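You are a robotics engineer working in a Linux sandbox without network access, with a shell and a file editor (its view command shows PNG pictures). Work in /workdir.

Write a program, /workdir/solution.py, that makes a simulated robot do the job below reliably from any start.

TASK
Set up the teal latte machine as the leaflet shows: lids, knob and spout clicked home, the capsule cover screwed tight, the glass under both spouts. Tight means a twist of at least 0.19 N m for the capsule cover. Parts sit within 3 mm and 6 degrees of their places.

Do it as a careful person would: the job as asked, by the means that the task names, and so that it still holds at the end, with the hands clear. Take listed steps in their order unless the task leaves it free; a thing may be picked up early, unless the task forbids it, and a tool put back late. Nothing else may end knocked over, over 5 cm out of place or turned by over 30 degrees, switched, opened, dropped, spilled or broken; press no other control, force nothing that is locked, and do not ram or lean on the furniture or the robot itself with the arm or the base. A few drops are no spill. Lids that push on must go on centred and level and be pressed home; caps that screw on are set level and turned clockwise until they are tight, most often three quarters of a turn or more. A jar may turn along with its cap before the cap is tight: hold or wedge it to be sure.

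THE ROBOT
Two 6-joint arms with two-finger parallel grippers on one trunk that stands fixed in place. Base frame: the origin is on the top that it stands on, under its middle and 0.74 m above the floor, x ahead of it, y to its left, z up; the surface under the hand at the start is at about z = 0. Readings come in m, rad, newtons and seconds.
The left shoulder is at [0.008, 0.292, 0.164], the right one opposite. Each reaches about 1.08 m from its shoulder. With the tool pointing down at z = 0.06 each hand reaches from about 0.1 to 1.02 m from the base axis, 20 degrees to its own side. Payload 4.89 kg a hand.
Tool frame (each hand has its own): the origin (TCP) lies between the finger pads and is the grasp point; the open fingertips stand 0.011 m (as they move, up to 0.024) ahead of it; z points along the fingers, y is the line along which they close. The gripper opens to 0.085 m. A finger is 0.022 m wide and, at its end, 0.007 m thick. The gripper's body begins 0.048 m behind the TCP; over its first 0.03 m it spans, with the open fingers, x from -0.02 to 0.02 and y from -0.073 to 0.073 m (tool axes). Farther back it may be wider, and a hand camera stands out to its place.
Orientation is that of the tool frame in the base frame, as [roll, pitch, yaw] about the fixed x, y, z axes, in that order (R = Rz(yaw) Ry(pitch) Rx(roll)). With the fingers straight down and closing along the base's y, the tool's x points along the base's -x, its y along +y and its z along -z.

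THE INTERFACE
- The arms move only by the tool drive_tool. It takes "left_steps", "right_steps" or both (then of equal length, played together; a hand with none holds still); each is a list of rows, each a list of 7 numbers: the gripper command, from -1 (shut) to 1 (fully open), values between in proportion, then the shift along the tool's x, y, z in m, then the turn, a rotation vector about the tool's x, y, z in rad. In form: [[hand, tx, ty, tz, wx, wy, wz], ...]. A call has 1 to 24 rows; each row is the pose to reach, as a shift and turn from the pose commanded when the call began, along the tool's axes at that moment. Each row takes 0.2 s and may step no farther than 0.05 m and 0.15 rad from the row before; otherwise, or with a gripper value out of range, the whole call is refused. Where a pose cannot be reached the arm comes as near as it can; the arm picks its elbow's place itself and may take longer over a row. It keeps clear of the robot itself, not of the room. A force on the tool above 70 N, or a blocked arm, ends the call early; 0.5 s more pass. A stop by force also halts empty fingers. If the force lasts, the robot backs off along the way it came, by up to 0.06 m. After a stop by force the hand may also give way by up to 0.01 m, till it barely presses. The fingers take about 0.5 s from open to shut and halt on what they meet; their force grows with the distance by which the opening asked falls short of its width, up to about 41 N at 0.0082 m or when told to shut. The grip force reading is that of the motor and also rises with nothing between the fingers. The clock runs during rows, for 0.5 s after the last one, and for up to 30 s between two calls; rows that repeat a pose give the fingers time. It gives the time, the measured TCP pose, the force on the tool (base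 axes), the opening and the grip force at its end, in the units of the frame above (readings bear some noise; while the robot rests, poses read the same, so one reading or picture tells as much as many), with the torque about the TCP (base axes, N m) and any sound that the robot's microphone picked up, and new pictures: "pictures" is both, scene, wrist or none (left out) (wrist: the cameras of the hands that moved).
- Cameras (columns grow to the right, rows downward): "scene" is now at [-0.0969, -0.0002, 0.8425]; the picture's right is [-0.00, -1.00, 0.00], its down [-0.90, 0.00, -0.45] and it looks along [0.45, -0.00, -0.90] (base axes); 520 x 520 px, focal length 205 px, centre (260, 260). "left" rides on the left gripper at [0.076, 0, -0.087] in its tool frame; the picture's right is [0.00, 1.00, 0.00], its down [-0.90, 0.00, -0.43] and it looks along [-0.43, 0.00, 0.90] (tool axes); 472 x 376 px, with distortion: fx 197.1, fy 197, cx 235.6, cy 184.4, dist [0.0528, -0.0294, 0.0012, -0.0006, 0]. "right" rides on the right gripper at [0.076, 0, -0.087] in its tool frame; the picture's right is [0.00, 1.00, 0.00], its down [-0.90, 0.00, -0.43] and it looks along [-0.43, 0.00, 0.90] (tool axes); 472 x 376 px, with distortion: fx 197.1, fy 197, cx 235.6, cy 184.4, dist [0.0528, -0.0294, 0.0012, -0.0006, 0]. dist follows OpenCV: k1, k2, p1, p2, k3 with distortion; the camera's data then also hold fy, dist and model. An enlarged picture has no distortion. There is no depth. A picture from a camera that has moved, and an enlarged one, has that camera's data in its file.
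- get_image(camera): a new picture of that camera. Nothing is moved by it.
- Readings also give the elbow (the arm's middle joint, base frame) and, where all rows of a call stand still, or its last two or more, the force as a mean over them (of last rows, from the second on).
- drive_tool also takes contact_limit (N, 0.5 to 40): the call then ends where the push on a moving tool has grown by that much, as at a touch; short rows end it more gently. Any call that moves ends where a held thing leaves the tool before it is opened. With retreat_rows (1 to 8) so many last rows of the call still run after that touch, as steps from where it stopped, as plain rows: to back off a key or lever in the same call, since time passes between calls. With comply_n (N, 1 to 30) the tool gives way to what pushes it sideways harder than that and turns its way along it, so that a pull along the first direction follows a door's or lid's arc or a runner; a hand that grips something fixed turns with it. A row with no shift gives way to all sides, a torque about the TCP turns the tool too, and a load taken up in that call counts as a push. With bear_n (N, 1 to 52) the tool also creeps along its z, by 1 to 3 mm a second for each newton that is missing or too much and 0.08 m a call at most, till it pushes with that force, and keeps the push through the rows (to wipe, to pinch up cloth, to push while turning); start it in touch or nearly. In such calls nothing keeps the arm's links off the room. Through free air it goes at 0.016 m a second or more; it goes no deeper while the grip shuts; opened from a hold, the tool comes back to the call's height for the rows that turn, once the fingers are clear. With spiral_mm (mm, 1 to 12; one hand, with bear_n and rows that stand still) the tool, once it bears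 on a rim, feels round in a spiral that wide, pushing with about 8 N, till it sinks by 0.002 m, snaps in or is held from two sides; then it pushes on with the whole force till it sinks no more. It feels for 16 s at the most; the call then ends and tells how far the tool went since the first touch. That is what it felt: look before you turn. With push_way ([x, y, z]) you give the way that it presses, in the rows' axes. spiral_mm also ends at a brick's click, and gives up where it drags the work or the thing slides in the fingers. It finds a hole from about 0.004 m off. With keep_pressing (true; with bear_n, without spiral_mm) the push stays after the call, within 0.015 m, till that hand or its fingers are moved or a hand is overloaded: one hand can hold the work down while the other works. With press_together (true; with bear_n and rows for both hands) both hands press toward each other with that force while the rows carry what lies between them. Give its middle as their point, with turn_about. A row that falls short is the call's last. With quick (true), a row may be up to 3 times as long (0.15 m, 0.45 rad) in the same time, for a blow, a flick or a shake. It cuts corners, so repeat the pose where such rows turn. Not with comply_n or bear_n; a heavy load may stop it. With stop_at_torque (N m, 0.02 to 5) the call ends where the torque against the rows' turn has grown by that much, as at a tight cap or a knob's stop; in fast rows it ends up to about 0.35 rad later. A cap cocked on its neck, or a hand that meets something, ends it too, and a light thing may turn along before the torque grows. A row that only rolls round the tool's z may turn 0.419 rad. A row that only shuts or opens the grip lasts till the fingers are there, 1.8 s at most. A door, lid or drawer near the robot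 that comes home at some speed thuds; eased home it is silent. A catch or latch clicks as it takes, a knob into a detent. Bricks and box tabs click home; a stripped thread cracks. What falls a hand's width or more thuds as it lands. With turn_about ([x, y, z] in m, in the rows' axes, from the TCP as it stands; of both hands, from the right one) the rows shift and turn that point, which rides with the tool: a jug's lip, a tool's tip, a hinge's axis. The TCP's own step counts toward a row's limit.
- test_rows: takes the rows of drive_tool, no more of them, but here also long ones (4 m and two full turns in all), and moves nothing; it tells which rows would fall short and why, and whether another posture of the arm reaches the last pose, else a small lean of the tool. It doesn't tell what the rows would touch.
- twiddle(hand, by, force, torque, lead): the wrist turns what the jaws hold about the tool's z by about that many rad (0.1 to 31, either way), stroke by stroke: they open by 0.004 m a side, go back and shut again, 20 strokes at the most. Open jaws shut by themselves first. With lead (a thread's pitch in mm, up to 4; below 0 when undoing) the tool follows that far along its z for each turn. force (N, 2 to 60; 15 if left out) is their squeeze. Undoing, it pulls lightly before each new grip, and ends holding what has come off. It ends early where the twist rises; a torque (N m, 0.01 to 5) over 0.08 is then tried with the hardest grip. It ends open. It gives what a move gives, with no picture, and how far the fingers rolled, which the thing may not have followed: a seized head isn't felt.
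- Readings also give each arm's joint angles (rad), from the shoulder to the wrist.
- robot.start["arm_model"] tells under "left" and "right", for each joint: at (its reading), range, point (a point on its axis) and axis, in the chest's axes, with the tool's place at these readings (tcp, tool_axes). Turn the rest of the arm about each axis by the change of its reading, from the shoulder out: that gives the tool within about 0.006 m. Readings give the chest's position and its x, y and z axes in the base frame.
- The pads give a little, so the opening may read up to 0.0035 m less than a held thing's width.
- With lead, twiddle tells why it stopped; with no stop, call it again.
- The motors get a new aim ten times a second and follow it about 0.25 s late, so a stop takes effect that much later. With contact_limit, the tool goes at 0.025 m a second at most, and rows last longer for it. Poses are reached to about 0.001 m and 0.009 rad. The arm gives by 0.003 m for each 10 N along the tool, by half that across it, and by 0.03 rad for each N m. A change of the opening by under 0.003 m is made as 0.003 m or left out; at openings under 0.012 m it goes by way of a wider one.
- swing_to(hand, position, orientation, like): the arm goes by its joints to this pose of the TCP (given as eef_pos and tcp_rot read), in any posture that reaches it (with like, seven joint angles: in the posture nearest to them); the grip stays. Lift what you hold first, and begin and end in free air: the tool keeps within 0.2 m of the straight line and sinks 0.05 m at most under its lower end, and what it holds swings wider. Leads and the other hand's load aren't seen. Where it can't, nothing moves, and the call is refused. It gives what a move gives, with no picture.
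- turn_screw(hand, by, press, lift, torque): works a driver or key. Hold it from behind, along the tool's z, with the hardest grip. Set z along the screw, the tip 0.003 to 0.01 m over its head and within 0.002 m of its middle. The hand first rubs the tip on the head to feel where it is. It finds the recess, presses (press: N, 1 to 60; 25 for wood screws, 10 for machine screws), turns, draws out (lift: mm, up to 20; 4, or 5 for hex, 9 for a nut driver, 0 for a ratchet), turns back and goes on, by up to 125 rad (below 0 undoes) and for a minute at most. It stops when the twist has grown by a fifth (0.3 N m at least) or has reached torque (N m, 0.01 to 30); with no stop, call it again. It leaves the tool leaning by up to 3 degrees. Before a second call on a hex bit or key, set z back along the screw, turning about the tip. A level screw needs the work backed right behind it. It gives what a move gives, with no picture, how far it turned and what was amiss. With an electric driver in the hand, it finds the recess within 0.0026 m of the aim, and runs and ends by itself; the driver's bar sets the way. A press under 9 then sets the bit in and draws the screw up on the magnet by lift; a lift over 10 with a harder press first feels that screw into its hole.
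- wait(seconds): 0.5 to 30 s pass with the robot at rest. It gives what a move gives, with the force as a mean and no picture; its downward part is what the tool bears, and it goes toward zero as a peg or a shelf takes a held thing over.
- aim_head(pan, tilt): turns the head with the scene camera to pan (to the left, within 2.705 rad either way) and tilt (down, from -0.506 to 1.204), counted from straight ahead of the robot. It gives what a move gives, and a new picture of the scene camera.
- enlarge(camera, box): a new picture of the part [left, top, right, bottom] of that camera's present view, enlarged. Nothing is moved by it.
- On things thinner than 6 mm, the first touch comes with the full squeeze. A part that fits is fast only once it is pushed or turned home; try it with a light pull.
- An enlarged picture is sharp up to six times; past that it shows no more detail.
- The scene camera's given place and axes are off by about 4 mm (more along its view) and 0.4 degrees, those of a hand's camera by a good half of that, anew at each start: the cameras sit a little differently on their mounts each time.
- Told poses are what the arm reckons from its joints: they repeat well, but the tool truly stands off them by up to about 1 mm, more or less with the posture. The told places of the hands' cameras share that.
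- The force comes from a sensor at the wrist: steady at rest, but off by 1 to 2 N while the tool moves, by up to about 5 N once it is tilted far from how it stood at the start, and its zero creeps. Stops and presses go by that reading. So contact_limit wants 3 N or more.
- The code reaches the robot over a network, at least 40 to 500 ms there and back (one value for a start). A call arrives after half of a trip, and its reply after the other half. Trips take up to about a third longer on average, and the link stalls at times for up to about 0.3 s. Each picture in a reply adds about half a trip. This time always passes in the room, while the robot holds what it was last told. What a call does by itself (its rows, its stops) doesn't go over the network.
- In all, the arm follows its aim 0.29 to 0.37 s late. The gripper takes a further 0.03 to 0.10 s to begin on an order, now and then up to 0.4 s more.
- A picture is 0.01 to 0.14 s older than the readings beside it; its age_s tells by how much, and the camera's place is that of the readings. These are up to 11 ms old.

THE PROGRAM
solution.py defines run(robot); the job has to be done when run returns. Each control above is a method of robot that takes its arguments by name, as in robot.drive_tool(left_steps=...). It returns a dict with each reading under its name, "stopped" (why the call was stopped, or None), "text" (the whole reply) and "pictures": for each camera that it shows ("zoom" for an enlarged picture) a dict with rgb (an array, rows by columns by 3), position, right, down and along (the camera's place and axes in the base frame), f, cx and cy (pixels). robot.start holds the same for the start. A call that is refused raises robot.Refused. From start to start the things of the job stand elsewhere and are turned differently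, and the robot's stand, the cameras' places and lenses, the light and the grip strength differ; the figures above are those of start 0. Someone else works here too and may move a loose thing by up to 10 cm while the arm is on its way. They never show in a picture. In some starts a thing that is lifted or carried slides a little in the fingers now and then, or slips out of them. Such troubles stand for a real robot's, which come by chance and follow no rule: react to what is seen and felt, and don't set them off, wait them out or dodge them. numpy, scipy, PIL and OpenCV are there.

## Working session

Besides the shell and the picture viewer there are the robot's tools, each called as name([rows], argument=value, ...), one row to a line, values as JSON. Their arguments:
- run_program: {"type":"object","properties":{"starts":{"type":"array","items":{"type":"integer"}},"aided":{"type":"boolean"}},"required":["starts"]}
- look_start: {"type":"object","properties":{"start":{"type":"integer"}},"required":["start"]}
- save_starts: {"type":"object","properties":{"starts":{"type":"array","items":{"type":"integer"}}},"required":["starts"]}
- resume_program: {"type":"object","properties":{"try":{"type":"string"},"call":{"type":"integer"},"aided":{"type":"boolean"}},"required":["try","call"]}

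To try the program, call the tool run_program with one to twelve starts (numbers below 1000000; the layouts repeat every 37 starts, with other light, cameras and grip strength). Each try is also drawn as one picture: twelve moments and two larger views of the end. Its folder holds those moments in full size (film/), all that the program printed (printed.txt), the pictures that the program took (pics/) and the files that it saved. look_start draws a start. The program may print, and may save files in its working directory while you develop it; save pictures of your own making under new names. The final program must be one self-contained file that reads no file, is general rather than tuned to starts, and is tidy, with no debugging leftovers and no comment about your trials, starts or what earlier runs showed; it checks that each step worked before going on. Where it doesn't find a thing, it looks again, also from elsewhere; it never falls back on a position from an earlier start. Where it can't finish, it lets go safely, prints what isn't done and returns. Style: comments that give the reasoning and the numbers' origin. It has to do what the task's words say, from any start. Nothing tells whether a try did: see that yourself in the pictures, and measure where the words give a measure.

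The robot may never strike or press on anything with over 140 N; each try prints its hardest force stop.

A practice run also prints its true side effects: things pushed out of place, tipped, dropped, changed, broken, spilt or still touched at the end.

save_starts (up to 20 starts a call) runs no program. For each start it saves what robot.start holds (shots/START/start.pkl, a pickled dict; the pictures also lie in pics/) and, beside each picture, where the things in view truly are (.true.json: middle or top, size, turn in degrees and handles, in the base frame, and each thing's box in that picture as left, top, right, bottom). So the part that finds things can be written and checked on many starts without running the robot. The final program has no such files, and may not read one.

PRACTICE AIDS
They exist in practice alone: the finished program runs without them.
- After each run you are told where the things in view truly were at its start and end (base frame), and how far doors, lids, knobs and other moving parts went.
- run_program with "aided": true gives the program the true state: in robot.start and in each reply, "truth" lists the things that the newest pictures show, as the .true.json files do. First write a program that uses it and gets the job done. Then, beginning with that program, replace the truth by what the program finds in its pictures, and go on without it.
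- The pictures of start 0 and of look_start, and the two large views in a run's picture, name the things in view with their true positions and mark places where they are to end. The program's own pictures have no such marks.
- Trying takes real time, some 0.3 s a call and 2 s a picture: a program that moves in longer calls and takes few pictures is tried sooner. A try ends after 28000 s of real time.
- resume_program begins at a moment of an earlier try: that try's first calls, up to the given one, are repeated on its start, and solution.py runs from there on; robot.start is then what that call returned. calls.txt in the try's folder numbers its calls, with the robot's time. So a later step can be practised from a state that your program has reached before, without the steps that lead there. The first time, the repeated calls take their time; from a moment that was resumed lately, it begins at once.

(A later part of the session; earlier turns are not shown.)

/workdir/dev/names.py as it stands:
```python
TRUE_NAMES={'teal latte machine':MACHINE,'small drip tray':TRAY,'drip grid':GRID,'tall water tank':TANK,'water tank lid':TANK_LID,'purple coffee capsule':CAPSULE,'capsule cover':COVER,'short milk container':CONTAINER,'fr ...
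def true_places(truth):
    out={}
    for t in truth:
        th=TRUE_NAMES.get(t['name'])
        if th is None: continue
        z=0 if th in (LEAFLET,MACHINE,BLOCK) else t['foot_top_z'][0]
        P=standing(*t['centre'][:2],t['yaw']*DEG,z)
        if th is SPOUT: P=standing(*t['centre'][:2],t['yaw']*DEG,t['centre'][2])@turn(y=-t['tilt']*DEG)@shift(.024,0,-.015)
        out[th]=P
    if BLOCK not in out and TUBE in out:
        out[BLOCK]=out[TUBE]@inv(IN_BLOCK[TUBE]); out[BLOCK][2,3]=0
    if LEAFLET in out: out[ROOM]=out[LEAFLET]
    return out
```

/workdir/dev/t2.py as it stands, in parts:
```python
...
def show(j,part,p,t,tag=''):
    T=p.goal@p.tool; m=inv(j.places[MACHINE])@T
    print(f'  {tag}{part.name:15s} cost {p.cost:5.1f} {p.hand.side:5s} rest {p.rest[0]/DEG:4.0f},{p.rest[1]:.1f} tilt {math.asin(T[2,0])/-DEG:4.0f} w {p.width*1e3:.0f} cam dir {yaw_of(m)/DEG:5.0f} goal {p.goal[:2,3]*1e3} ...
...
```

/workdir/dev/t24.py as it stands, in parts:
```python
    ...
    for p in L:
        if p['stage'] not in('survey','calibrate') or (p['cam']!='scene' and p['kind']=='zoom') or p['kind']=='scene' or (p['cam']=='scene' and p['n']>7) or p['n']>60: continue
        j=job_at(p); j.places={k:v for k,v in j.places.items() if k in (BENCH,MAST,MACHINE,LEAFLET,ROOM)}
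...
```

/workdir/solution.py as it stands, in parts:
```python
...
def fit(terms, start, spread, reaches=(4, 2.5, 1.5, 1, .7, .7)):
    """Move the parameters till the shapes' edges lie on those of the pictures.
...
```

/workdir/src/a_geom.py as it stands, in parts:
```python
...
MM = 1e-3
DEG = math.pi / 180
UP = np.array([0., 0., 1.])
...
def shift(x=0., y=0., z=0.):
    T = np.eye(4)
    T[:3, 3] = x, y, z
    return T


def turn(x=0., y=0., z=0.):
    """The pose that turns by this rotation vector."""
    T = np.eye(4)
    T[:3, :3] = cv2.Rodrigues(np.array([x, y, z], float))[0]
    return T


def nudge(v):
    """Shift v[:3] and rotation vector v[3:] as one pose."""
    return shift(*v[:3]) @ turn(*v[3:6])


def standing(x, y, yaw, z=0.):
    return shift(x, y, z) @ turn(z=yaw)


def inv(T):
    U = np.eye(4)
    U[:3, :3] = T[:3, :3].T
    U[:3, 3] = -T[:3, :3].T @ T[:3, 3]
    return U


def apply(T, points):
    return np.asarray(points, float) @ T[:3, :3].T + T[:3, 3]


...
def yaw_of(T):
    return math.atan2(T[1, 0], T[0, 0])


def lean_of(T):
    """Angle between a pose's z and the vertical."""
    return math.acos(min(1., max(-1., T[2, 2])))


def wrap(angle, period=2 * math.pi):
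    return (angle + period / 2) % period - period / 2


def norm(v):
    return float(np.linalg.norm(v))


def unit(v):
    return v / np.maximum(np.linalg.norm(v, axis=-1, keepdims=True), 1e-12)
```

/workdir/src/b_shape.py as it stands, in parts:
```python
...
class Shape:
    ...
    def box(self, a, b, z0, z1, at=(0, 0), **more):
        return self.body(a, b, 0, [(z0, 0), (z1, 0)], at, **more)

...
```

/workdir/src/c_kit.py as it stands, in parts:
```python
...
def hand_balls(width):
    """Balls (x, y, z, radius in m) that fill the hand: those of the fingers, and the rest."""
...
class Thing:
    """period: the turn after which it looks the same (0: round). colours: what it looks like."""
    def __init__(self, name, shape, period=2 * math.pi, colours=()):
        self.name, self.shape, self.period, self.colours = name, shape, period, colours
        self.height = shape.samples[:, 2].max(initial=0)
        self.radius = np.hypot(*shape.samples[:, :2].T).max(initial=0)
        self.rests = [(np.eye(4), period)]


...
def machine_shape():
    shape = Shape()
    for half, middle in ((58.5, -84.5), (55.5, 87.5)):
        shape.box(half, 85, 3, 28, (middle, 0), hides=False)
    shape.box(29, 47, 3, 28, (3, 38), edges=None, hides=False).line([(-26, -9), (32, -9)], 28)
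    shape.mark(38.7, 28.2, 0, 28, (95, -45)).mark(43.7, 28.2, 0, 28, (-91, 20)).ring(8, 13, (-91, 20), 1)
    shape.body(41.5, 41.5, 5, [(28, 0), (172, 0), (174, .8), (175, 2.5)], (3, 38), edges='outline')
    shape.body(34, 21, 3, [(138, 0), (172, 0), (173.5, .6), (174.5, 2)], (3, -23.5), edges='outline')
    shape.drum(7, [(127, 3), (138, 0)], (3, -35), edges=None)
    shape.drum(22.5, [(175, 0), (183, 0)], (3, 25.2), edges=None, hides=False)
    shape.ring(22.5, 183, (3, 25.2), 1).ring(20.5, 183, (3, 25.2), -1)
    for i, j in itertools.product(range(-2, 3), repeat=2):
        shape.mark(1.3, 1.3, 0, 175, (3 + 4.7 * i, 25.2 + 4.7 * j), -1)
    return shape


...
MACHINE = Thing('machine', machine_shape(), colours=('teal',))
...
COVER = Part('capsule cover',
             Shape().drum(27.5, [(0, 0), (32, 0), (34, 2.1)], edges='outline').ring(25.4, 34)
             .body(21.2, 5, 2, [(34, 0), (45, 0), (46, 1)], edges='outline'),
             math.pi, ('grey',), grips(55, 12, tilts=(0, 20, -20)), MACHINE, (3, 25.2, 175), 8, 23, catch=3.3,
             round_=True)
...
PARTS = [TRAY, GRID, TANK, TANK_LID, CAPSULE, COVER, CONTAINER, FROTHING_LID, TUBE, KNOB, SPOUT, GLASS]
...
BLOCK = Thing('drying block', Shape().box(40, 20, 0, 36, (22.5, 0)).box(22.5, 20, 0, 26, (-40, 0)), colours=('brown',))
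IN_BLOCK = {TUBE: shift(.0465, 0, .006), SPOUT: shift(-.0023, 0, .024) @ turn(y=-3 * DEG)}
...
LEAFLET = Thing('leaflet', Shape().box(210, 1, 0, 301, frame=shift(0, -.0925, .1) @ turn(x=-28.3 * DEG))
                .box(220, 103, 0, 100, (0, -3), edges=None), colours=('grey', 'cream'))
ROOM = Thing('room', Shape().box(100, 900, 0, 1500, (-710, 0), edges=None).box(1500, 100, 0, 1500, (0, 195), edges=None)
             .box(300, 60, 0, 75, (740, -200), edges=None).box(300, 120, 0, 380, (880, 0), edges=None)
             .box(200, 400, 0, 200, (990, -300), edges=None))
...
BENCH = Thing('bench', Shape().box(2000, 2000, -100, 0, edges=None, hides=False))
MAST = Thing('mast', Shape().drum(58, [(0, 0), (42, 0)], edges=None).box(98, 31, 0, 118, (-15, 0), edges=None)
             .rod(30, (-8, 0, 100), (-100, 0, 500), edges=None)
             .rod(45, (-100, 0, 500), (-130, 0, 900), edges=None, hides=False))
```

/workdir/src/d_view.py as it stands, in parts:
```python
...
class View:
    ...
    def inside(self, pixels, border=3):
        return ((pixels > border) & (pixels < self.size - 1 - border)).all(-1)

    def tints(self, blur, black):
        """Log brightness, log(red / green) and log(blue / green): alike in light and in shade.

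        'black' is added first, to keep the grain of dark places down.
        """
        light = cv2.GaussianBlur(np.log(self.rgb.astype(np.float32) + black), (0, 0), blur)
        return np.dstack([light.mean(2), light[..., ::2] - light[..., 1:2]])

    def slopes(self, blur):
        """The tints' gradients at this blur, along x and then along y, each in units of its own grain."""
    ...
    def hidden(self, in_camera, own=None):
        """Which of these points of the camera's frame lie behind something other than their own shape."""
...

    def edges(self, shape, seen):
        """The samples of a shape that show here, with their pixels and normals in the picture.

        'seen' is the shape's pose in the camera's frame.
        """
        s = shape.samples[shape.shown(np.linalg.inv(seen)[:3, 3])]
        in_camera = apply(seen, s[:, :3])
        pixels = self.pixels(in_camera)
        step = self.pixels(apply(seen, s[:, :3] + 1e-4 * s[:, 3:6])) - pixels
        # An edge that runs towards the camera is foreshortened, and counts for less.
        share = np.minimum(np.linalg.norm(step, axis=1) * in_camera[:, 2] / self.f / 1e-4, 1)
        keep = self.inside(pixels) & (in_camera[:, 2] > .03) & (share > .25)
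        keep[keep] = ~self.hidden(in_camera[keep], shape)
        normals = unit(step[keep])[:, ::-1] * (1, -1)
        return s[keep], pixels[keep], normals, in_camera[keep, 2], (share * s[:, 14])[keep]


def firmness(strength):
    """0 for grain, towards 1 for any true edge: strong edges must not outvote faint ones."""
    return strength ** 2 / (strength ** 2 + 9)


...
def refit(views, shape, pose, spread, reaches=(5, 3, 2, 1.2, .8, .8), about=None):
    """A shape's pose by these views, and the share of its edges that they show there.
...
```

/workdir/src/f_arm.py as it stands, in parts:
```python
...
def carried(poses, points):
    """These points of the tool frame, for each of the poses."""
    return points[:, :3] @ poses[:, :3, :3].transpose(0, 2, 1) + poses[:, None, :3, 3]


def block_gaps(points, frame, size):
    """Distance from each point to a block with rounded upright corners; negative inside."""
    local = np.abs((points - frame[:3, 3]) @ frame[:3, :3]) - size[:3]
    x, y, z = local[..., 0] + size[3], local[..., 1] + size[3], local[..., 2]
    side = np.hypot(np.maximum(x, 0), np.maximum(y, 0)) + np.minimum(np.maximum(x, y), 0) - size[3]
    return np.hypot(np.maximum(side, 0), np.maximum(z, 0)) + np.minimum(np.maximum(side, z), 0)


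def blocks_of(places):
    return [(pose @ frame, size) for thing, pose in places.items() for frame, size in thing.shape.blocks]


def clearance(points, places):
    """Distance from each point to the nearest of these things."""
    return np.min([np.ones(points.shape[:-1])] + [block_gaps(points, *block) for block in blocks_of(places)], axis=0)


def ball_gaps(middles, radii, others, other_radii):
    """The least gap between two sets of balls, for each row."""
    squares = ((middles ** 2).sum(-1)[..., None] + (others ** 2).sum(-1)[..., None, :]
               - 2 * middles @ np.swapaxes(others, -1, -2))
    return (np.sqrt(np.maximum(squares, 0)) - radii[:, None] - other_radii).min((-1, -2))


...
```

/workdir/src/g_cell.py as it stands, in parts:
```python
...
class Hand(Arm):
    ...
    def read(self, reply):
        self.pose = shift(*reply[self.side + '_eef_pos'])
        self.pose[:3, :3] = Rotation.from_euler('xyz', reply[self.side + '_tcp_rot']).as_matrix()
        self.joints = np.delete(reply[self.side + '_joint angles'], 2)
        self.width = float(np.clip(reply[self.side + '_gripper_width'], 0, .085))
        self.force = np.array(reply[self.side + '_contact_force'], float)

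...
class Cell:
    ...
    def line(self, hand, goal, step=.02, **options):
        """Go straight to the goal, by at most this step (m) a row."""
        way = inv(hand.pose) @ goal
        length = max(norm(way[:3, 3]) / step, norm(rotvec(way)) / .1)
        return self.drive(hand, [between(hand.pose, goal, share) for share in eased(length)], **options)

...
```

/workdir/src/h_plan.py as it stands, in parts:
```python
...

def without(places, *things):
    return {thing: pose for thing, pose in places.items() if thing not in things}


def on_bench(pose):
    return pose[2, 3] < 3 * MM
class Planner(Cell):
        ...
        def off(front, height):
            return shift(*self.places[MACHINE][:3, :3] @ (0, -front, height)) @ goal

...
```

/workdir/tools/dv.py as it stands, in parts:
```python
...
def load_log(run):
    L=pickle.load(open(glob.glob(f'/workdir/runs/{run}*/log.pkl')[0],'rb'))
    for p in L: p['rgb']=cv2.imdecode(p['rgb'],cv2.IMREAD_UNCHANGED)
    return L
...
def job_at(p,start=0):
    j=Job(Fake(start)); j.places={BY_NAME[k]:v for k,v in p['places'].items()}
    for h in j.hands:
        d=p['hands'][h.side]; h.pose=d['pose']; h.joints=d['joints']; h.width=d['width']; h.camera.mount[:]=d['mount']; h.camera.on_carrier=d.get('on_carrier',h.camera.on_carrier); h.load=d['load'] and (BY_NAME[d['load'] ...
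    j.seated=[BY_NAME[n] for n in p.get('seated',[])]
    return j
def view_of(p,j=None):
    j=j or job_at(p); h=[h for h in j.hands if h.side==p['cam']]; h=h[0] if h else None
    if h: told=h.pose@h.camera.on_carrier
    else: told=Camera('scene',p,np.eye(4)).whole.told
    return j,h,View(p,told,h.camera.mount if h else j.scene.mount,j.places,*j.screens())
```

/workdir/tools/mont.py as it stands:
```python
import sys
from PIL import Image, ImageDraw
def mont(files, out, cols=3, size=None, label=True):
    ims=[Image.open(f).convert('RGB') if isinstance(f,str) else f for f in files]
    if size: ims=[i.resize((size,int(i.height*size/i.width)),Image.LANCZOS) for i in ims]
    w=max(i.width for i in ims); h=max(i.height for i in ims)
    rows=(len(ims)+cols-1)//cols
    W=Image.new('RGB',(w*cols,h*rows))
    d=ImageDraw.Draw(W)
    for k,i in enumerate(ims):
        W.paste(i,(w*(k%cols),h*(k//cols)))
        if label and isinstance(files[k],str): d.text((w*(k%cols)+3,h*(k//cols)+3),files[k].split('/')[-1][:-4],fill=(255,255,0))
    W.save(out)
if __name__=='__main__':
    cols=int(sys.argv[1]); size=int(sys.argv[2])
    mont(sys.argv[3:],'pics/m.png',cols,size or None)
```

```bash
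cd /workdir && python3 - <<'E'
s=open('src/c_kit.py').read()
s=s.replace("""    shape.box(29, 47, 3, 28, (3, 38), edges=None, hides=False).line([(-26, -9), (32, -9)], 28)
""","""    shape.box(29, 47, 3, 28, (3, 38), edges=None, hides=False).line([(-26, -9), (32, -9)], 28)
    shape.box(143, 85, 0, 4, edges=None)
""")
open('src/c_kit.py','w').write(s)
E
cat > src/e_find.py <<'E'


# ---------------------------------------------------------- finding things

# The job's share of the bench, in cells of 1 cm.
CELLS = np.array([(x, y, 0) for x in np.arange(0, .7, .01) for y in np.arange(-.54, .63, .01)])
# Hues as log(red / green) and log(blue / green), less those of the bench's top in the same
# picture. That takes out the light and the camera's colour cast.
HUES = [('bench', 0, 0), ('clear', .03, .06), ('grey', .15, .12), ('cream', .19, .02), ('teal', -.3, .15),
        ('teal', -.1, .16), ('brown', .36, -.23), ('brown', .58, -.45), ('purple', .6, .85)]
# What an edge counts that is out of sight: about as much as one that meets something by chance.
UNSEEN = .25
# How far a first guess may be off: shift (m) and turn (rad), the camera's own errors included.
GUESSED = np.array([5 * MM, 5 * MM, 1.5 * MM, .3 * DEG, .3 * DEG, 4 * DEG])


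def without(places, *things):
    return {thing: pose for thing, pose in places.items() if thing not in things}


def at(image, pixels):
    return image[np.rint(pixels[:, 1]).astype(int), np.rint(pixels[:, 0]).astype(int)]


class Search:
    """One view, made ready for trying a thing at many places: its hues, and its edges by direction."""

    def __init__(self, view):
        self.view = view
        self.cells = CELLS[clearance(CELLS + 3 * MM * UP, without(view.places, BENCH)) > 8 * MM]
        self.open = self.unexplained()
        hues = view.tints(1.2, 8)[..., 1:]
        bare = at(hues, self.showing(0)[1])
        bare = bare[::1 + len(bare) // 400]
        # The bench's top has one hue all over, so that is the commonest.
        alike = np.linalg.norm(bare[:, None] - bare, axis=2) < .03
        bench = np.median(bare[alike[alike.sum(1).argmax()]], 0) if len(bare) else 0
        self.hue = self.open * np.argmin([((hues - bench - np.float32(hue[1:])) ** 2).sum(2) for hue in HUES], 0)
        gx, gy = np.dsplit(view.slopes(1.2), 2)
        xx, xy, yy = (gx * gx).sum(2), (gx * gy).sum(2), (gy * gy).sum(2)
        self.edges = np.zeros((8, *xx.shape), np.float32)
        for k in range(8):
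            c, s = math.cos(k * math.pi / 8), math.sin(k * math.pi / 8)
            strength = np.sqrt(np.maximum(3 * (c * c * xx + 2 * c * s * xy + s * s * yy) - 2 * (xx + yy), 0))
            # Each edge is thinned to its crest, and then counts 1 to 2 pixels to either side of it.
            crest = cv2.dilate(firmness(strength) * (strength > .92 * cv2.dilate(strength, None)), None)
            self.edges[k] = np.where(self.open, cv2.blur(crest, (3, 3)), UNSEEN)

    def unexplained(self):
        """The pixels that show neither the robot nor a thing that is known."""
        view = self.view
        columns, rows = view.size // 4
        grid = (np.dstack(np.meshgrid(range(columns), range(rows))).reshape(-1, 2) + .5) * view.size / (columns, rows)
        rays = np.c_[(grid - view.centre) / view.f, np.ones(len(grid))]
        depths = view.pose[2, 3] / np.maximum(-rays @ view.pose[2, :3], .2)
        free = np.uint8(~view.hidden(rays * depths[:, None])).reshape(rows, columns)
        free = cv2.resize(free, tuple(view.size), interpolation=cv2.INTER_NEAREST) > 0
        free[[0, -1]] = free[:, [0, -1]] = False
        return free

    def showing(self, height):
        """The points at this height over the free cells that show in the view, with their pixels and depths."""
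        points = self.cells + height * UP
        in_camera = apply(inv(self.view.pose), points)
        pixels = self.view.pixels(in_camera)
        keep = self.view.inside(pixels) & (in_camera[:, 2] > .05)
        keep[keep] = at(self.open, pixels[keep])
        return points[keep], pixels[keep], in_camera[keep, 2]

    def blobs(self, thing, height, radius):
        """The points at this height where a patch of about the thing's size has its colours, the likeliest first."""
        points, pixels, depths = self.showing(height)
        sums = cv2.integral(np.uint8(np.isin(self.hue, [k for k, hue in enumerate(HUES) if hue[0] in thing.colours])))

        def share(reach):
            half = np.maximum(reach * self.view.f / depths, 1.5)[:, None]
            low, high = (np.clip(np.rint(pixels + side * half), 0, self.view.size) for side in (-1, 1))
            a, b, c, d = (at(sums, np.c_[x[:, 0], y[:, 1]]) for x in (low, high) for y in (low, high))
            return (a - b - c + d) / (high - low).prod(1)

        # A wall has the colour all round, a part only in the middle.
        merit = share(.45 * radius) + share(.8 * radius) - 1.5 * share(2 * radius)
        for _ in range(6):
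            if merit.max(initial=0) < .3:
                return
            best = points[merit.argmax()]
            yield best
            merit[np.linalg.norm(points - best, axis=1) < max(.8 * radius, .025)] = 0

    def guesses(self, thing, rest, yaws):
        """(share of its edges that are roughly met, pose) for a thing that rests in this way, the best first."""
        hull = apply(rest, thing.shape.hull)
        middle = (hull.min(0) + hull.max(0)) / 2
        radius = np.hypot(*(hull - middle)[:, :2].T).max()
        step, reach = max(2.5 * MM, radius / 40), max(.02, .5 * radius)
        steps = np.arange(-reach, reach + MM, step)
        camera, out = inv(self.view.pose), []
        offsets = np.array([(x, y, 0) for x in steps for y in steps])
        for blob in self.blobs(thing, middle[2], radius):
            best = 0, None
            for yaw in np.arange(yaws[0], yaws[1] + 1e-3, min(2.2 * step / radius, 20 * DEG)):
                pose = standing(*blob[:2], yaw) @ shift(-middle[0], -middle[1]) @ rest
                _, points, normals, weight = self.view.facing(thing.shape, camera @ pose)
                some = np.s_[::1 + len(points) // 80]
                pixels = self.view.pixels(np.float32(points[some] + (offsets @ camera[:3, :3].T)[:, None]))
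                column, row = np.clip(np.rint(pixels), 0, self.view.size - 1).astype(int).T
                direction = np.rint(np.arctan2(*normals[some, ::-1].T) * 8 / math.pi).astype(int) % 8
                met = weight[some] @ self.edges[direction[:, None], row, column] / weight[some].sum()
                best = max(best, (met.max(), shift(*offsets[met.argmax()]) @ pose), key=lambda guess: guess[0])
            out.append(best)
        return sorted(out, key=lambda guess: -guess[0])


def visible(view, shape, pose):
    """The share of a shape's edges, of those that face the camera, that nothing hides or cuts off."""
    seen = inv(view.pose) @ pose
    return len(view.edges(shape, seen)[0]) / max(1, len(view.facing(shape, seen)[0]))


def judge(views, thing, pose):
    """A thing's pose by the best of these views, the share of its edges that they meet, and how much they show.

    The last is 1 for each sharp view of the whole thing.
    """
    shares = np.array([visible(view, thing.shape, pose) for view in views])
    # A view is sharp with 0.8 pixels to the millimetre, or with 40 across the thing.
    scales = np.array([view.f / norm(view.pose[:3, 3] - pose[:3, 3]) for view in views])
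    weights = shares ** 2 * np.minimum(1, scales * max(1 / 800, thing.radius / 60))
    best = [k for k in np.argsort(-weights)[:3] if shares[k] > .4]
    if not best:
        return pose, 0., 0.
    fits = [refit([views[k]], thing.shape, pose, GUESSED, (max(7, 60 * thing.radius), 5, 3, 2, 1.2)) for k in best]
    # The thing itself stands on what it was thought to stand on.
    found = shift(*fits[0][0][:2, 3] - pose[:2, 3]) @ pose
    found[:3, :3] = turn(z=yaw_of(fits[0][0] @ inv(pose)))[:3, :3] @ pose[:3, :3]
    return found, np.average([met for _, met in fits], weights=weights[best]), weights[best].sum()


def candidates(things, views):
    """(merit, thing, pose) for all that looks like one of these things, the best first."""
    guesses, judged = [], []
    for search in map(Search, views):
        for thing in things:
            for rest, yaws in thing.rests:
                guesses += [(rough, thing, pose) for rough, pose in search.guesses(thing, rest, yaws)[:3] if rough > .3]
    for _, thing, pose in sorted(guesses, key=lambda guess: -guess[0]):
        if not any(other is thing and alike(thing, pose, found) for _, other, found in judged):
            found, met, shown = judge(views, thing, pose)
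            judged.append(((met * shown + UNSEEN * .2) / (shown + .2), thing, found))
    return sorted(judged, key=lambda candidate: -candidate[0])


def alike(thing, a, b):
    step = inv(a) @ b
    return norm(step[:3, 3]) < 5 * MM and lean_of(step) < .2 and abs(wrap(yaw_of(step), thing.period or 1e-9)) < .1
E
python3 - <<'E'
s=open('src/h_plan.py').read()
s=s.replace('''def without(places, *things):
    return {thing: pose for thing, pose in places.items() if thing not in things}


''','')
open('src/h_plan.py','w').write(s)
s=open('src/c_kit.py').read()
s=s.replace("self.rests = [(np.eye(4), period)]","self.rests = [(np.eye(4), (0, period))]")
s=s.replace("ROOM = Thing(","LEAFLET.rests = [(np.eye(4), (-120 * DEG, -60 * DEG))]\nROOM = Thing(")
open('src/c_kit.py','w').write(s)
s=open('src/d_view.py').read()
old=s[s.index("    def edges("):s.index("def firmness(")]
new='''    def facing(self, shape, seen):
        """The samples of a shape that face the camera; their points in its frame, normals in the picture, weights.

        'seen' is the shape's pose in the camera's frame.
        """
        s = shape.samples[shape.shown(inv(seen)[:3, 3])]
        points = apply(seen, s[:, :3])
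        step = self.pixels(apply(seen, s[:, :3] + 1e-4 * s[:, 3:6])) - self.pixels(points)
        # An edge that runs towards the camera is foreshortened, and counts for less.
        share = np.minimum(np.linalg.norm(step, axis=1) * np.abs(points[:, 2]) / self.f / 1e-4, 1)
        keep = share > .25
        return s[keep], points[keep], unit(step[keep])[:, ::-1] * (1, -1), (share * s[:, 14])[keep]

    def edges(self, shape, seen):
        """Those of the facing samples that show in the picture; their pixels, normals, depths and weights."""
        s, points, normals, weight = self.facing(shape, seen)
        pixels = self.pixels(points)
        keep = self.inside(pixels) & (points[:, 2] > .03)
        keep[keep] = ~self.hidden(points[keep], shape)
        return s[keep], pixels[keep], normals[keep], points[keep, 2], weight[keep]


'''
s=s.replace(old,new)
open('src/d_view.py','w').write(s)
E
cat > dev/t27.py <<'E'
exec(open('tools/dv.py').read())
import time
for r in map(int,sys.argv[1:]):
    L=load_log(f'009_start{r}'); p=[q for q in L if q['n']==8][0]; TP=true_places(p['truth'].values())
    j=job_at(p); j.places={BENCH:np.eye(4),MAST:np.eye(4)}; v=view_of(p,j)[2]
    for th in (MACHINE,LEAFLET):
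        t0=time.time(); C=candidates([th],[v]); t1=time.time()-t0
        print(r,th.name,'%.1fs'%t1,[(round(float(m),2),round(norm((T-TP[th])[:2,3])*1e3),round(wrap(yaw_of(T)-yaw_of(TP[th]))/DEG,1)) for m,_,T in C],end='  ' if th is MACHINE else '\n')
        j.places[th]=C[0][2]
E
python3 dev/t27.py 37 38 39 40 41 42 43 44 45 46 47 48
```

```text
37 machine 4.5s [(0.67, 4, -0.1), (0.3, 65, -90.1), (0.24, 54, 89.7)]  37 leaflet 0.9s [(0.72, 9, 0.2), (0.53, 247, 0.3)]
38 machine 5.4s [(0.68, 9, -0.1), (0.68, 9, -0.1), (0.25, 80, -86.6)]  38 leaflet 1.0s [(0.8, 13, -0.1), (0.79, 13, -0.1), (0.57, 96, -0.3)]
39 machine 5.1s [(0.68, 12, 0.0), (0.68, 12, 0.0), (0.28, 87, 90.3)]  39 leaflet 0.8s [(0.8, 15, -0.3), (0.53, 100, -0.2), (0.47, 177, 0.1)]
40 machine 5.2s [(0.63, 13, -0.1), (0.31, 83, -90.6)]  40 leaflet 1.0s [(0.81, 8, 0.2), (0.81, 8, 0.2), (0.54, 164, -0.0)]
41 machine 5.3s [(0.67, 5, -0.3), (0.4, 12, -0.3), (0.24, 137, 86.1)]  41 leaflet 1.0s [(0.78, 11, -0.3), (0.77, 11, -0.3), (0.77, 11, -0.3)]
42 machine 5.6s [(0.66, 3, 0.4), (0.29, 71, -89.8)]  42 leaflet 1.0s [(0.8, 8, 0.1)]
43 machine 5.6s [(0.64, 5, -0.4), (0.29, 76, -90.2), (0.25, 155, 90.0)]  43 leaflet 0.9s [(0.81, 1, -0.5), (0.52, 91, -0.3)]
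44 machine 5.5s [(0.69, 4, 0.3), (0.3, 24, -0.5), (0.3, 54, -89.2)]  44 leaflet 1.0s [(0.71, 5, 0.6), (0.65, 9, 0.5), (0.58, 92, 0.5)]
45 machine 3.6s [(0.69, 1, 0.1), (0.34, 37, -179.7), (0.28, 52, -89.0)]  45 leaflet 0.9s [(0.76, 6, 0.4), (0.76, 6, 0.4), (0.52, 245, 0.8)]
46 machine 4.7s [(0.69, 8, 0.3), (0.3, 79, -88.2)]  46 leaflet 0.9s [(0.76, 12, 0.3), (0.52, 252, 0.6)]
47 machine 5.4s [(0.68, 4, 0.2), (0.68, 4, 0.2), (0.27, 77, 90.0)]  47 leaflet 1.0s [(0.69, 14, 1.3), (0.59, 9, 0.1), (0.52, 88, 0.9)]
48 machine 5.4s [(0.6, 4, 0.5), (0.6, 4, 0.5), (0.3, 77, -179.9)]  48 leaflet 1.0s [(0.79, 4, -0.1), (0.62, 13, 0.1), (0.56, 86, 0.2)]
```

```bash
cd /workdir && cat >> src/e_find.py <<'E'


def find(things, views, places):
    """Add to the places those of the things that these views show. No two stand in the same room."""
    for merit, thing, pose in candidates(things, views) if things else ():
        others = without(places, BENCH, ROOM)
        if merit > FOUND and thing not in places and clearance(apply(pose, thing.shape.hull), others).min() > -3 * MM:
            places[thing] = pose
E
python3 - <<'E'
s=open('src/e_find.py').read()
s=s.replace("UNSEEN = .25\n","UNSEEN = .25\n# The merit of a right guess is 0.5 to 0.8; a wrong one gets near that only on another thing, which that then claims.\nFOUND = .45\n")
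open('src/e_find.py','w').write(s)
E
cat > dev/t26.py <<'E'
# offline survey
exec(open('tools/dv.py').read())
import time
things=[q for q in PARTS if q not in IN_BLOCK]+[BLOCK]
_c=candidates; LAST=[]
def candidates(t,v):
    LAST[:]=_c(t,v); return LAST
for r in map(int,sys.argv[1:]):
    L=load_log(f'009_start{r}'); allp=[p for p in L if p['stage']=='survey' and p['n']<80][-1]; TP=true_places(allp['truth'].values())
    places={k:v for k,v in job_at(allp).places.items() if k in (BENCH,MAST,MACHINE,LEAFLET,ROOM)}; tiles=[]; over=[]; sm=np.zeros(6)
    for p in L:
        if p['n']>60 or p['stage'] not in('survey','calibrate') or (p['cam']!='scene' and p['kind']=='zoom') or p['kind']=='scene' or (p['cam']=='scene' and p['n']>7): continue
        if p['cam']!='scene' and p['stage']!='calibrate': continue
        j=job_at(p); j.places=places; j.scene.mount=sm
        for h in j.hands: h.camera.mount[:]=allp['hands'][h.side]['mount']
        (tiles if p['cam']=='scene' else over).append(view_of(p,j)[2])
    def report(tag,t0,tol):
        def off(th,T): return max(norm((T-TP[th])[:2,3])*1e3, 0 if th is COVER else 100*abs(wrap(yaw_of(T)-yaw_of(TP[th]),th.period or 1e-9)))
        e={th:off(th,places[th]) for th in things if th in places}
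        mer={t:m for m,t,T in LAST if places.get(t) is T}
        free=max([(round(float(m),2),t.name) for m,t,T in LAST if off(t,T)>tol and clearance(apply(T,t.shape.hull),without(TP,ROOM,*IN_BLOCK)).min()>-.003],default='')
        print(r,tag,'%.0fs'%(time.time()-t0),'err %.1f'%max(e.values()),'least %.2f'%min(mer.values(),default=0),'free false',free,'WRONG' if max(e.values())>tol else '',[(t.name,round(x)) for t,x in e.items() if x>tol],'missing',[(t.name,round(max(visible(v,t.shape,TP[t]) for v in V),2),round(float(max([m for m,o,T in LAST if o is t and off(t,T)<tol],default=0)),2)) for t in things if t not in places])
    t0=time.time(); V=tiles; find(things,V,places); report('scene',t0,22)
    for t in things: places.pop(t,None)
    t0=time.time(); V=over; find(things,V,places); report('wrist',t0,6)
    t0=time.time()
    terms=[(v,t.shape,lambda x,v=v,T=T:inv(v.told@nudge(x))@T) for v in tiles for t,T in places.items() if t not in (BENCH,MAST,ROOM,LEAFLET) and visible(v,t.shape,T)>.5]
    x,met,_=fit(terms,np.zeros(6),[4e-3,4e-3,6e-3,.4*DEG,.4*DEG,.4*DEG],(20,14,8,5,3,2,1.2,1)); sm[:]=x
    miss=[t for t in things if t not in places]; V=tiles+over; find(miss,V,places); report('both %.2f'%met,t0,6)
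E
(python3 dev/t26.py 38 39 40 41 42 > /tmp/a.txt &  python3 dev/t26.py 43 44 45 46 47 48 > /tmp/b.txt; wait); cat /tmp/a.txt /tmp/b.txt
```

```text
38 scene 11s err 10.3 least 0.55 free false (0.47, 'drip grid')  [] missing []
38 wrist 15s err 5.1 least 0.45 free false (0.54, 'drip tray')  [] missing [('water tank', 0.38, 0.0), ('milk container', 0.29, 0.0), ('glass', 1.0, 0.38)]
38 both 0.66 8s err 5.1 least 0.66 free false   [] missing []
39 scene 9s err 13.6 least 0.55 free false (0.47, 'drip grid')  [] missing []
39 wrist 15s err 350.3 least 0.47 free false (0.52, 'drip grid') WRONG [('drip tray', 350)] missing [('milk container', 1.0, 0.45), ('glass', 1.0, 0.37)]
39 both 0.61 6s err 350.3 least 0.58 free false (0.26, 'glass') WRONG [('drip tray', 350)] missing [('glass', 1.0, 0.43)]
40 scene 10s err 16.7 least 0.55 free false (0.6, 'drip grid')  [] missing []
40 wrist 16s err 4.9 least 0.48 free false (0.55, 'drip tray')  [] missing [('milk container', 1.0, 0.43), ('glass', 1.0, 0.24)]
40 both 0.32 6s err 13.5 least 0.54 free false (0.14, 'glass') WRONG [('milk container', 13)] missing []
41 scene 10s err 183.3 least 0.49 free false (0.47, 'drip grid') WRONG [('tank lid', 183)] missing [('water tank', 1.0, 0.41)]
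41 wrist 18s err 4.0 least 0.46 free false (0.49, 'tank lid')  [] missing [('milk container', 1.0, 0.42), ('glass', 1.0, 0.0)]
41 both 0.69 5s err 4.0 least 0.59 free false (0.24, 'milk container')  [] missing [('glass', 1.0, 0.29)]
42 scene 10s err 5.8 least 0.56 free false (0.46, 'milk container')  [] missing [('water tank', 1.0, 0.38), ('glass', 0.44, 0.0)]
42 wrist 15s err 2.6 least 0.48 free false (0.59, 'drip grid')  [] missing [('capsule', 0.11, 0.0), ('glass', 1.0, 0.4)]
42 both 0.65 3s err 2.6 least 0.59 free false (0.11, 'glass')  [] missing [('glass', 1.0, 0.4)]
43 scene 10s err 5.3 least 0.50 free false (0.45, 'tank lid')  [] missing []
43 wrist 17s err 3.5 least 0.51 free false (0.48, 'drip grid')  [] missing [('tank lid', 1.0, 0.43), ('milk container', 1.0, 0.43), ('glass', 1.0, 0.42)]
43 both 0.62 8s err 3.5 least 0.49 free false (0.36, 'tank lid')  [] missing []
44 scene 10s err 10.9 least 0.55 free false (0.49, 'drip tray')  [] missing []
44 wrist 16s err 5.1 least 0.47 free false (0.58, 'drying block')  [] missing [('drip grid', 1.0, 0.41), ('milk container', 1.0, 0.43)]
44 both 0.64 7s err 5.1 least 0.59 free false (0.47, 'drip grid')  [] missing []
45 scene 10s err 3.6 least 0.59 free false (0.46, 'drip tray')  [] missing []
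45 wrist 16s err 2.7 least 0.50 free false (0.42, 'drip tray')  [] missing [('drip grid', 1.0, 0.0), ('water tank', 1.0, 0.4), ('milk container', 1.0, 0.0), ('glass', 0.38, 0.0)]
45 both 0.75 11s err 3.5 least 0.51 free false (0.35, 'drip grid')  [] missing []
46 scene 10s err 9.1 least 0.61 free false (0.44, 'frothing lid')  [] missing []
46 wrist 15s err 3.6 least 0.48 free false (0.48, 'drip grid')  [] missing []
46 both 0.54 1s err 3.6 least 0.48 free false (0.48, 'drip grid')  [] missing []
47 scene 8s err 8.5 least 0.57 free false (0.52, 'tank lid')  [] missing []
47 wrist 14s err 3.0 least 0.45 free false (0.35, 'tank lid')  [] missing [('drip grid', 0.34, 0.0), ('water tank', 1.0, 0.44), ('tank lid', 1.0, 0.42), ('glass', 1.0, 0.41)]
47 both 0.68 9s err 3.2 least 0.49 free false (0.48, 'drip grid')  [] missing []
48 scene 8s err 10.3 least 0.51 free false (0.4, 'drying block')  [] missing [('drip tray', 1.0, 0.38), ('drip grid', 0.03, 0.0), ('tank lid', 0.15, 0.0)]
48 wrist 16s err 211.7 least 0.45 free false (0.45, 'tank lid') WRONG [('tank lid', 212)] missing [('drip grid', 0.75, 0.0), ('water tank', 1.0, 0.43), ('glass', 1.0, 0.35)]
48 both 0.62 6s err 211.7 least 0.57 free false (0.22, 'drip grid') WRONG [('tank lid', 212)] missing [('drip grid', 0.75, 0.0)]
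```

```bash
cd /workdir && for r in 41 48; do grep -n -m3 "robot's body" runs/009_start$r/printed.txt | cut -c1-420; done; grep -l "robot's body\|out of reach" runs/00*/printed.txt; python3 - <<'E'
exec(open('tools/dv.py').read())
import re
for r in (41,48):
    txt=open(f'runs/009_start{r}/printed.txt').read(); n=int(re.search(r"#(\d+)[^\n]*robot's body",txt)[1])
    L=load_log(f'009_start{r}'); p=[q for q in L if q['n']>n][0]; j=job_at(p); h=j.hands[0]
    poses,links=h.links(h.joints); f,b=hand_balls(round(h.width,3)); print(r,n,p['n'],h.pose,h.joints,h.width)
    for nm,mid,rad in (('fing',carried(poses,f)[0],f[:,3]),('body',carried(poses,b)[0],b[:,3]),('links',links[0],h.RADII)):
        print(' ',nm,'mast',[round(float((block_gaps(mid,*B)-rad).min())*1e3) for B in blocks_of({MAST:np.eye(4)})], 'own',np.round(1e3*(np.linalg.norm(mid[:,None]-links[0,:20],axis=2)-rad[:,None]-h.RADII[:20]).min(0)) if nm!='links' else '')
    print('  wrist vs own',np.round(1e3*(np.linalg.norm(links[0,22:,None]-links[0,:16],axis=2)-h.RADII[22:,None]-h.RADII[:16]).min(0)))
    o=j.hands[1]; print('  other',ball_gaps(links,h.RADII,o.links(o.joints)[1],o.RADII))
E
```

```text
21:    #106 t=136 drive_tool left p=[ 25.7 124.2  47. ] F=[-0.3  0.   1.4] M=[0.06 0.06 0.06] w=68.0 ff=0.0 left hand out of reach, approached as far as the arm can: row 3 (row 3: the arm would meet the robot's body; short by 0.012 m and 0.0 rad)
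23:    #108 t=137 drive_tool left p=[ 25.7 124.1  47.1] F=[-0.2  0.   1.2] M=[0.06 0.06 0.06] w=68.0 ff=0.1 left hand out of reach, approached as far as the arm can: row 2 (row 2: the arm would meet the robot's body; short by 0.009 m and 0.0 rad)
24:    #109 t=138 drive_tool left p=[ 25.7 124.1  47.1] F=[-0.1  0.1  1.3] M=[0.06 0.09 0.06] w=68.0 ff=0.1 left hand out of reach, approached as far as the arm can: row 2 (row 2: the arm would meet the robot's body; short by 0.009 m and 0.0 rad)
52:    #169 t=290 drive_tool left p=[266.9 473.7  55.7] F=[-0.1  0.8  0.3] M=[-0.11 -0.01  0.03] w=24.1 ff=0.1 left hand out of reach, approached as far as the arm can: row 3 (row 3: the arm would meet the robot's body; short by 0.011 m and 0.0 rad)
59:    #187 t=307 drive_tool left p=[267.3 474.   56.5] F=[-0.6  0.4  0.4] M=[-0.06 -0.08  0.02] w=24.4 ff=0.0 left hand out of reach, approached as far as the arm can: row 3 (row 3: the arm would meet the robot's body; short by 0.012 m and 0.0 rad)
66:    #205 t=324 drive_tool left p=[266.9 474.   55.9] F=[-0.8  0.4 -0.3] M=[-0.03 -0.11  0.  ] w=24.1 ff=0.0 left hand out of reach, approached as far as the arm can: row 3 (row 3: the arm would meet the robot's body; short by 0.01 m and 0.0 rad)
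runs/009_start41/printed.txt
runs/009_start48/printed.txt
41 106 107 [[-0.73  0.59  0.35  0.03]
 [ 0.53  0.81 -0.26  0.12]
 [-0.44 -0.   -0.9   0.05]
 [ 0.    0.    0.    1.  ]] [ 1.51 -0.1   2.79  2.99  1.92  0.83] 0.068
  fing mast [24, 51, 68, 443] own [175. 177. 198. 206. 216. 231. 262. 301. 345. 393. 444. 496. 546. 538. 534. 533. 495. 440. 384. 328.]
  body mast [38, 42, 47, 268] own [151. 137. 143. 144. 140. 141. 146. 159. 184. 219. 261. 308. 352. 350. 354. 363. 329. 277. 226. 178.]
  links mast [165, 125, 94, 215] own 
  wrist vs own [111.  57.  16.  28.  14.  15.   9.  27.  66. 115. 168. 224. 274. 274. 277. 277.]
  other [0.34]
48 169 170 [[ 0.43 -0.9  -0.12  0.27]
 [-0.87 -0.44  0.23  0.47]
 [-0.26  0.   -0.97  0.06]
 [ 0.    0.    0.    1.  ]] [-0.6  -0.53  2.77  2.29  1.83  1.42] 0.0241
  fing mast [462, 456, 495, 686] own [110. 115. 140. 136. 139. 152. 205. 260. 317. 375. 433. 492. 546. 541. 540. 543. 507. 452. 398. 345.]
  body mast [422, 397, 447, 551] own [ 97.  76.  81.  72.  73.  87. 129. 158. 197. 242. 291. 343. 391. 390. 393. 402. 367. 313. 260. 208.]
  links mast [228, 205, 91, 74] own 
  wrist vs own [141.  77.  18.  38.  27.  27.  16.  26.  60. 106. 157. 212. 262. 262. 268. 277.]
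  other [0.3]
```

```bash
cd /workdir && grep -h "twiddle" runs/009_start{39,40,44,46}/printed.txt | cut -c1-480; grep -h -A1 "== screw" -B3 runs/009_start39/printed.txt | cut -c1-200; grep -h "snap" runs/009_start39/printed.txt | cut -c1-250; grep -n -B8 -A4 "slipped" runs/009_start38/printed.txt | cut -c1-260 | head -30
```

```text
    #256 t=458 twiddle left p=[382.2  31.3 208.5] F=[ 0.5 -0.3 -0.2] M=[0.03 0.08 0.  ] w=68.4 ff=0.1 fingers rolled: 6.301 | strokes: 4
    #257 t=484 twiddle left p=[382.5  31.1 208.2] F=[ 0.7  0.  -0.2] M=[0.   0.11 0.  ] w=67.5 ff=0.0 fingers rolled: 3.002 | strokes: 4 | stopped: the twist at the wrist rose to the torque asked for
    #212 t=415 twiddle right p=[397.1  79.6 208.8] F=[-0.5  0.4  0.6] M=[-0.09 -0.04 -0.03] w=68.8 ff=0.0 fingers rolled: 6.301 | strokes: 4
    #213 t=440 twiddle right p=[396.7  79.4 207.8] F=[ 0.   0.1 -0.4] M=[-0.04  0.01 -0.01] w=68.4 ff=0.2 fingers rolled: 3.002 | strokes: 4 | stopped: the twist at the wrist rose to the torque asked for
    #231 t=383 twiddle right p=[410.  24. 208.] F=[-0.4  1.4  0. ] M=[-0.19 -0.07 -0.02] w=68.8 ff=0.0 fingers rolled: 6.301 | strokes: 4
    #232 t=409 twiddle right p=[410.4  24.4 207.6] F=[0.5 0.7 0.6] M=[-0.12  0.08  0.  ] w=68.8 ff=0.0 fingers rolled: 2.827 | strokes: 4 | stopped: the twist at the wrist rose to the torque asked for
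    #226 t=450 twiddle left p=[445.7 -68.9 208.3] F=[-2.1 -0.5  0.3] M=[ 0.08 -0.3   0.01] w=68.0 ff=0.1 fingers rolled: 6.301 | strokes: 4
    #227 t=476 twiddle left p=[445.8 -69.1 207.3] F=[-2.1 -0.7  0. ] M=[ 0.09 -0.3   0.01] w=67.7 ff=0.1 fingers rolled: 2.793 | strokes: 4 | stopped: the twist at the wrist rose to the torque asked for
    #249 fit machine socket met 0.84 moved [0.05 0.05 0.  ] [-0. -0.  0.] vs truth [ 0.1  -0.33  0.81] 0.2
    #255 t=428 drive_tool left p=[382.2  31.3 211.3] F=[0.4 0.  0. ] M=[0.01 0.06 0.01] w=54.3 ff=34.1 stopped in row 8 (left hand): TOUCH
    capsule cover: load - goal [ 0.33 -0.21  3.29] F=[0.4 0.  0. ]
#255 == screw left 
    #256 t=458 twiddle left p=[382.2  31.3 208.5] F=[ 0.5 -0.3 -0.2] M=[0.03 0.08 0.  ] w=68.4 ff=0.1 fingers rolled: 6.301 | strokes: 4
    #207 t=341 drive_tool left p=[378.5 124.8 196.1] F=[-2.9  0.8 23.9] M=[0.01 0.18 0.01] w=0.0 ff=30.8 heard: snap
    #347 t=640 drive_tool left p=[310.1 -58.4 131.1] F=[-0.6  1.7 19.7] M=[ 0.11  0.22 -0.02] w=54.8 ff=37.6 heard: snap
    #457 t=828 drive_tool right p=[314.1 -73.4 177. ] F=[-1.9 -4.8 26.7] M=[-0.16  0.31  0.02] w=0.0 ff=30.7 heard: snap
    #590 t=1042 drive_tool left p=[297.8 -32.2 157.1] F=[-1.1 -2.7 11.9] M=[0.1  0.05 0.01] w=16.1 ff=35.4 heard: snap
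127-    #300 fit frothing lid socket met 0.93 moved [-0.02 -0.07  0.  ] [ 0.  0. -0.] vs truth [-1.42 -0.16  1.08] -0.0
128-    #309 t=582 drive_tool right p=[ 353.6 -123.6  157.4] F=[ 0.7 -0.5  0.7] M=[0.09 0.09 0.01] w=16.1 ff=36.0 stopped in row 11 (right hand): TOUCH
129-    suction tube: load - goal [ 0.61  0.76 -0.48] F=[ 0.7 -0.5  0.7]
130-    #312 fit suction tube met 0.80 moved [-0.    0.09  0.14] [-0.05 -0.11  0.  ] vs truth [-0.81 -1.15  1.22] -0.0
131-#312 == take froth knob [right cost 3.3 tilt 0 w 28]
132-    #316 fit froth knob met 0.90 moved [-0.75  0.94  0.08] [-0.01 -0.   -0.05] vs truth [-0.75  0.94  0.08] 0.0
133-    #319 fit froth knob met 0.80 moved [ 0.21 -0.2   0.19] [-0.   -0.    0.01] vs truth [-0.53  0.74  0.26] -0.0
134-    #321 t=602 drive_tool right p=[ 343.  -416.1   67.5] F=[ 0.4 -0.5 -0.1] M=[0.06 0.04 0.  ] w=18.5 ff=0.0 stopped in row 7 (right hand): the held thing left the tool; the commanded pose is now the measured one
135:the froth knob has slipped out of the fingers.
136-#321 == back_off
137-   find {'name': 'froth knob', 'centre': [0.334, -0.392, 0.014], 'size': [0.028, 0.028, 0.022], 'yaw': 22.0, 'tilt': 90, 'foot_top_z': [-0.006, 0.034]}
138-Traceback (most recent call last):
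139-  File "solution.py", line 1641, in run
```

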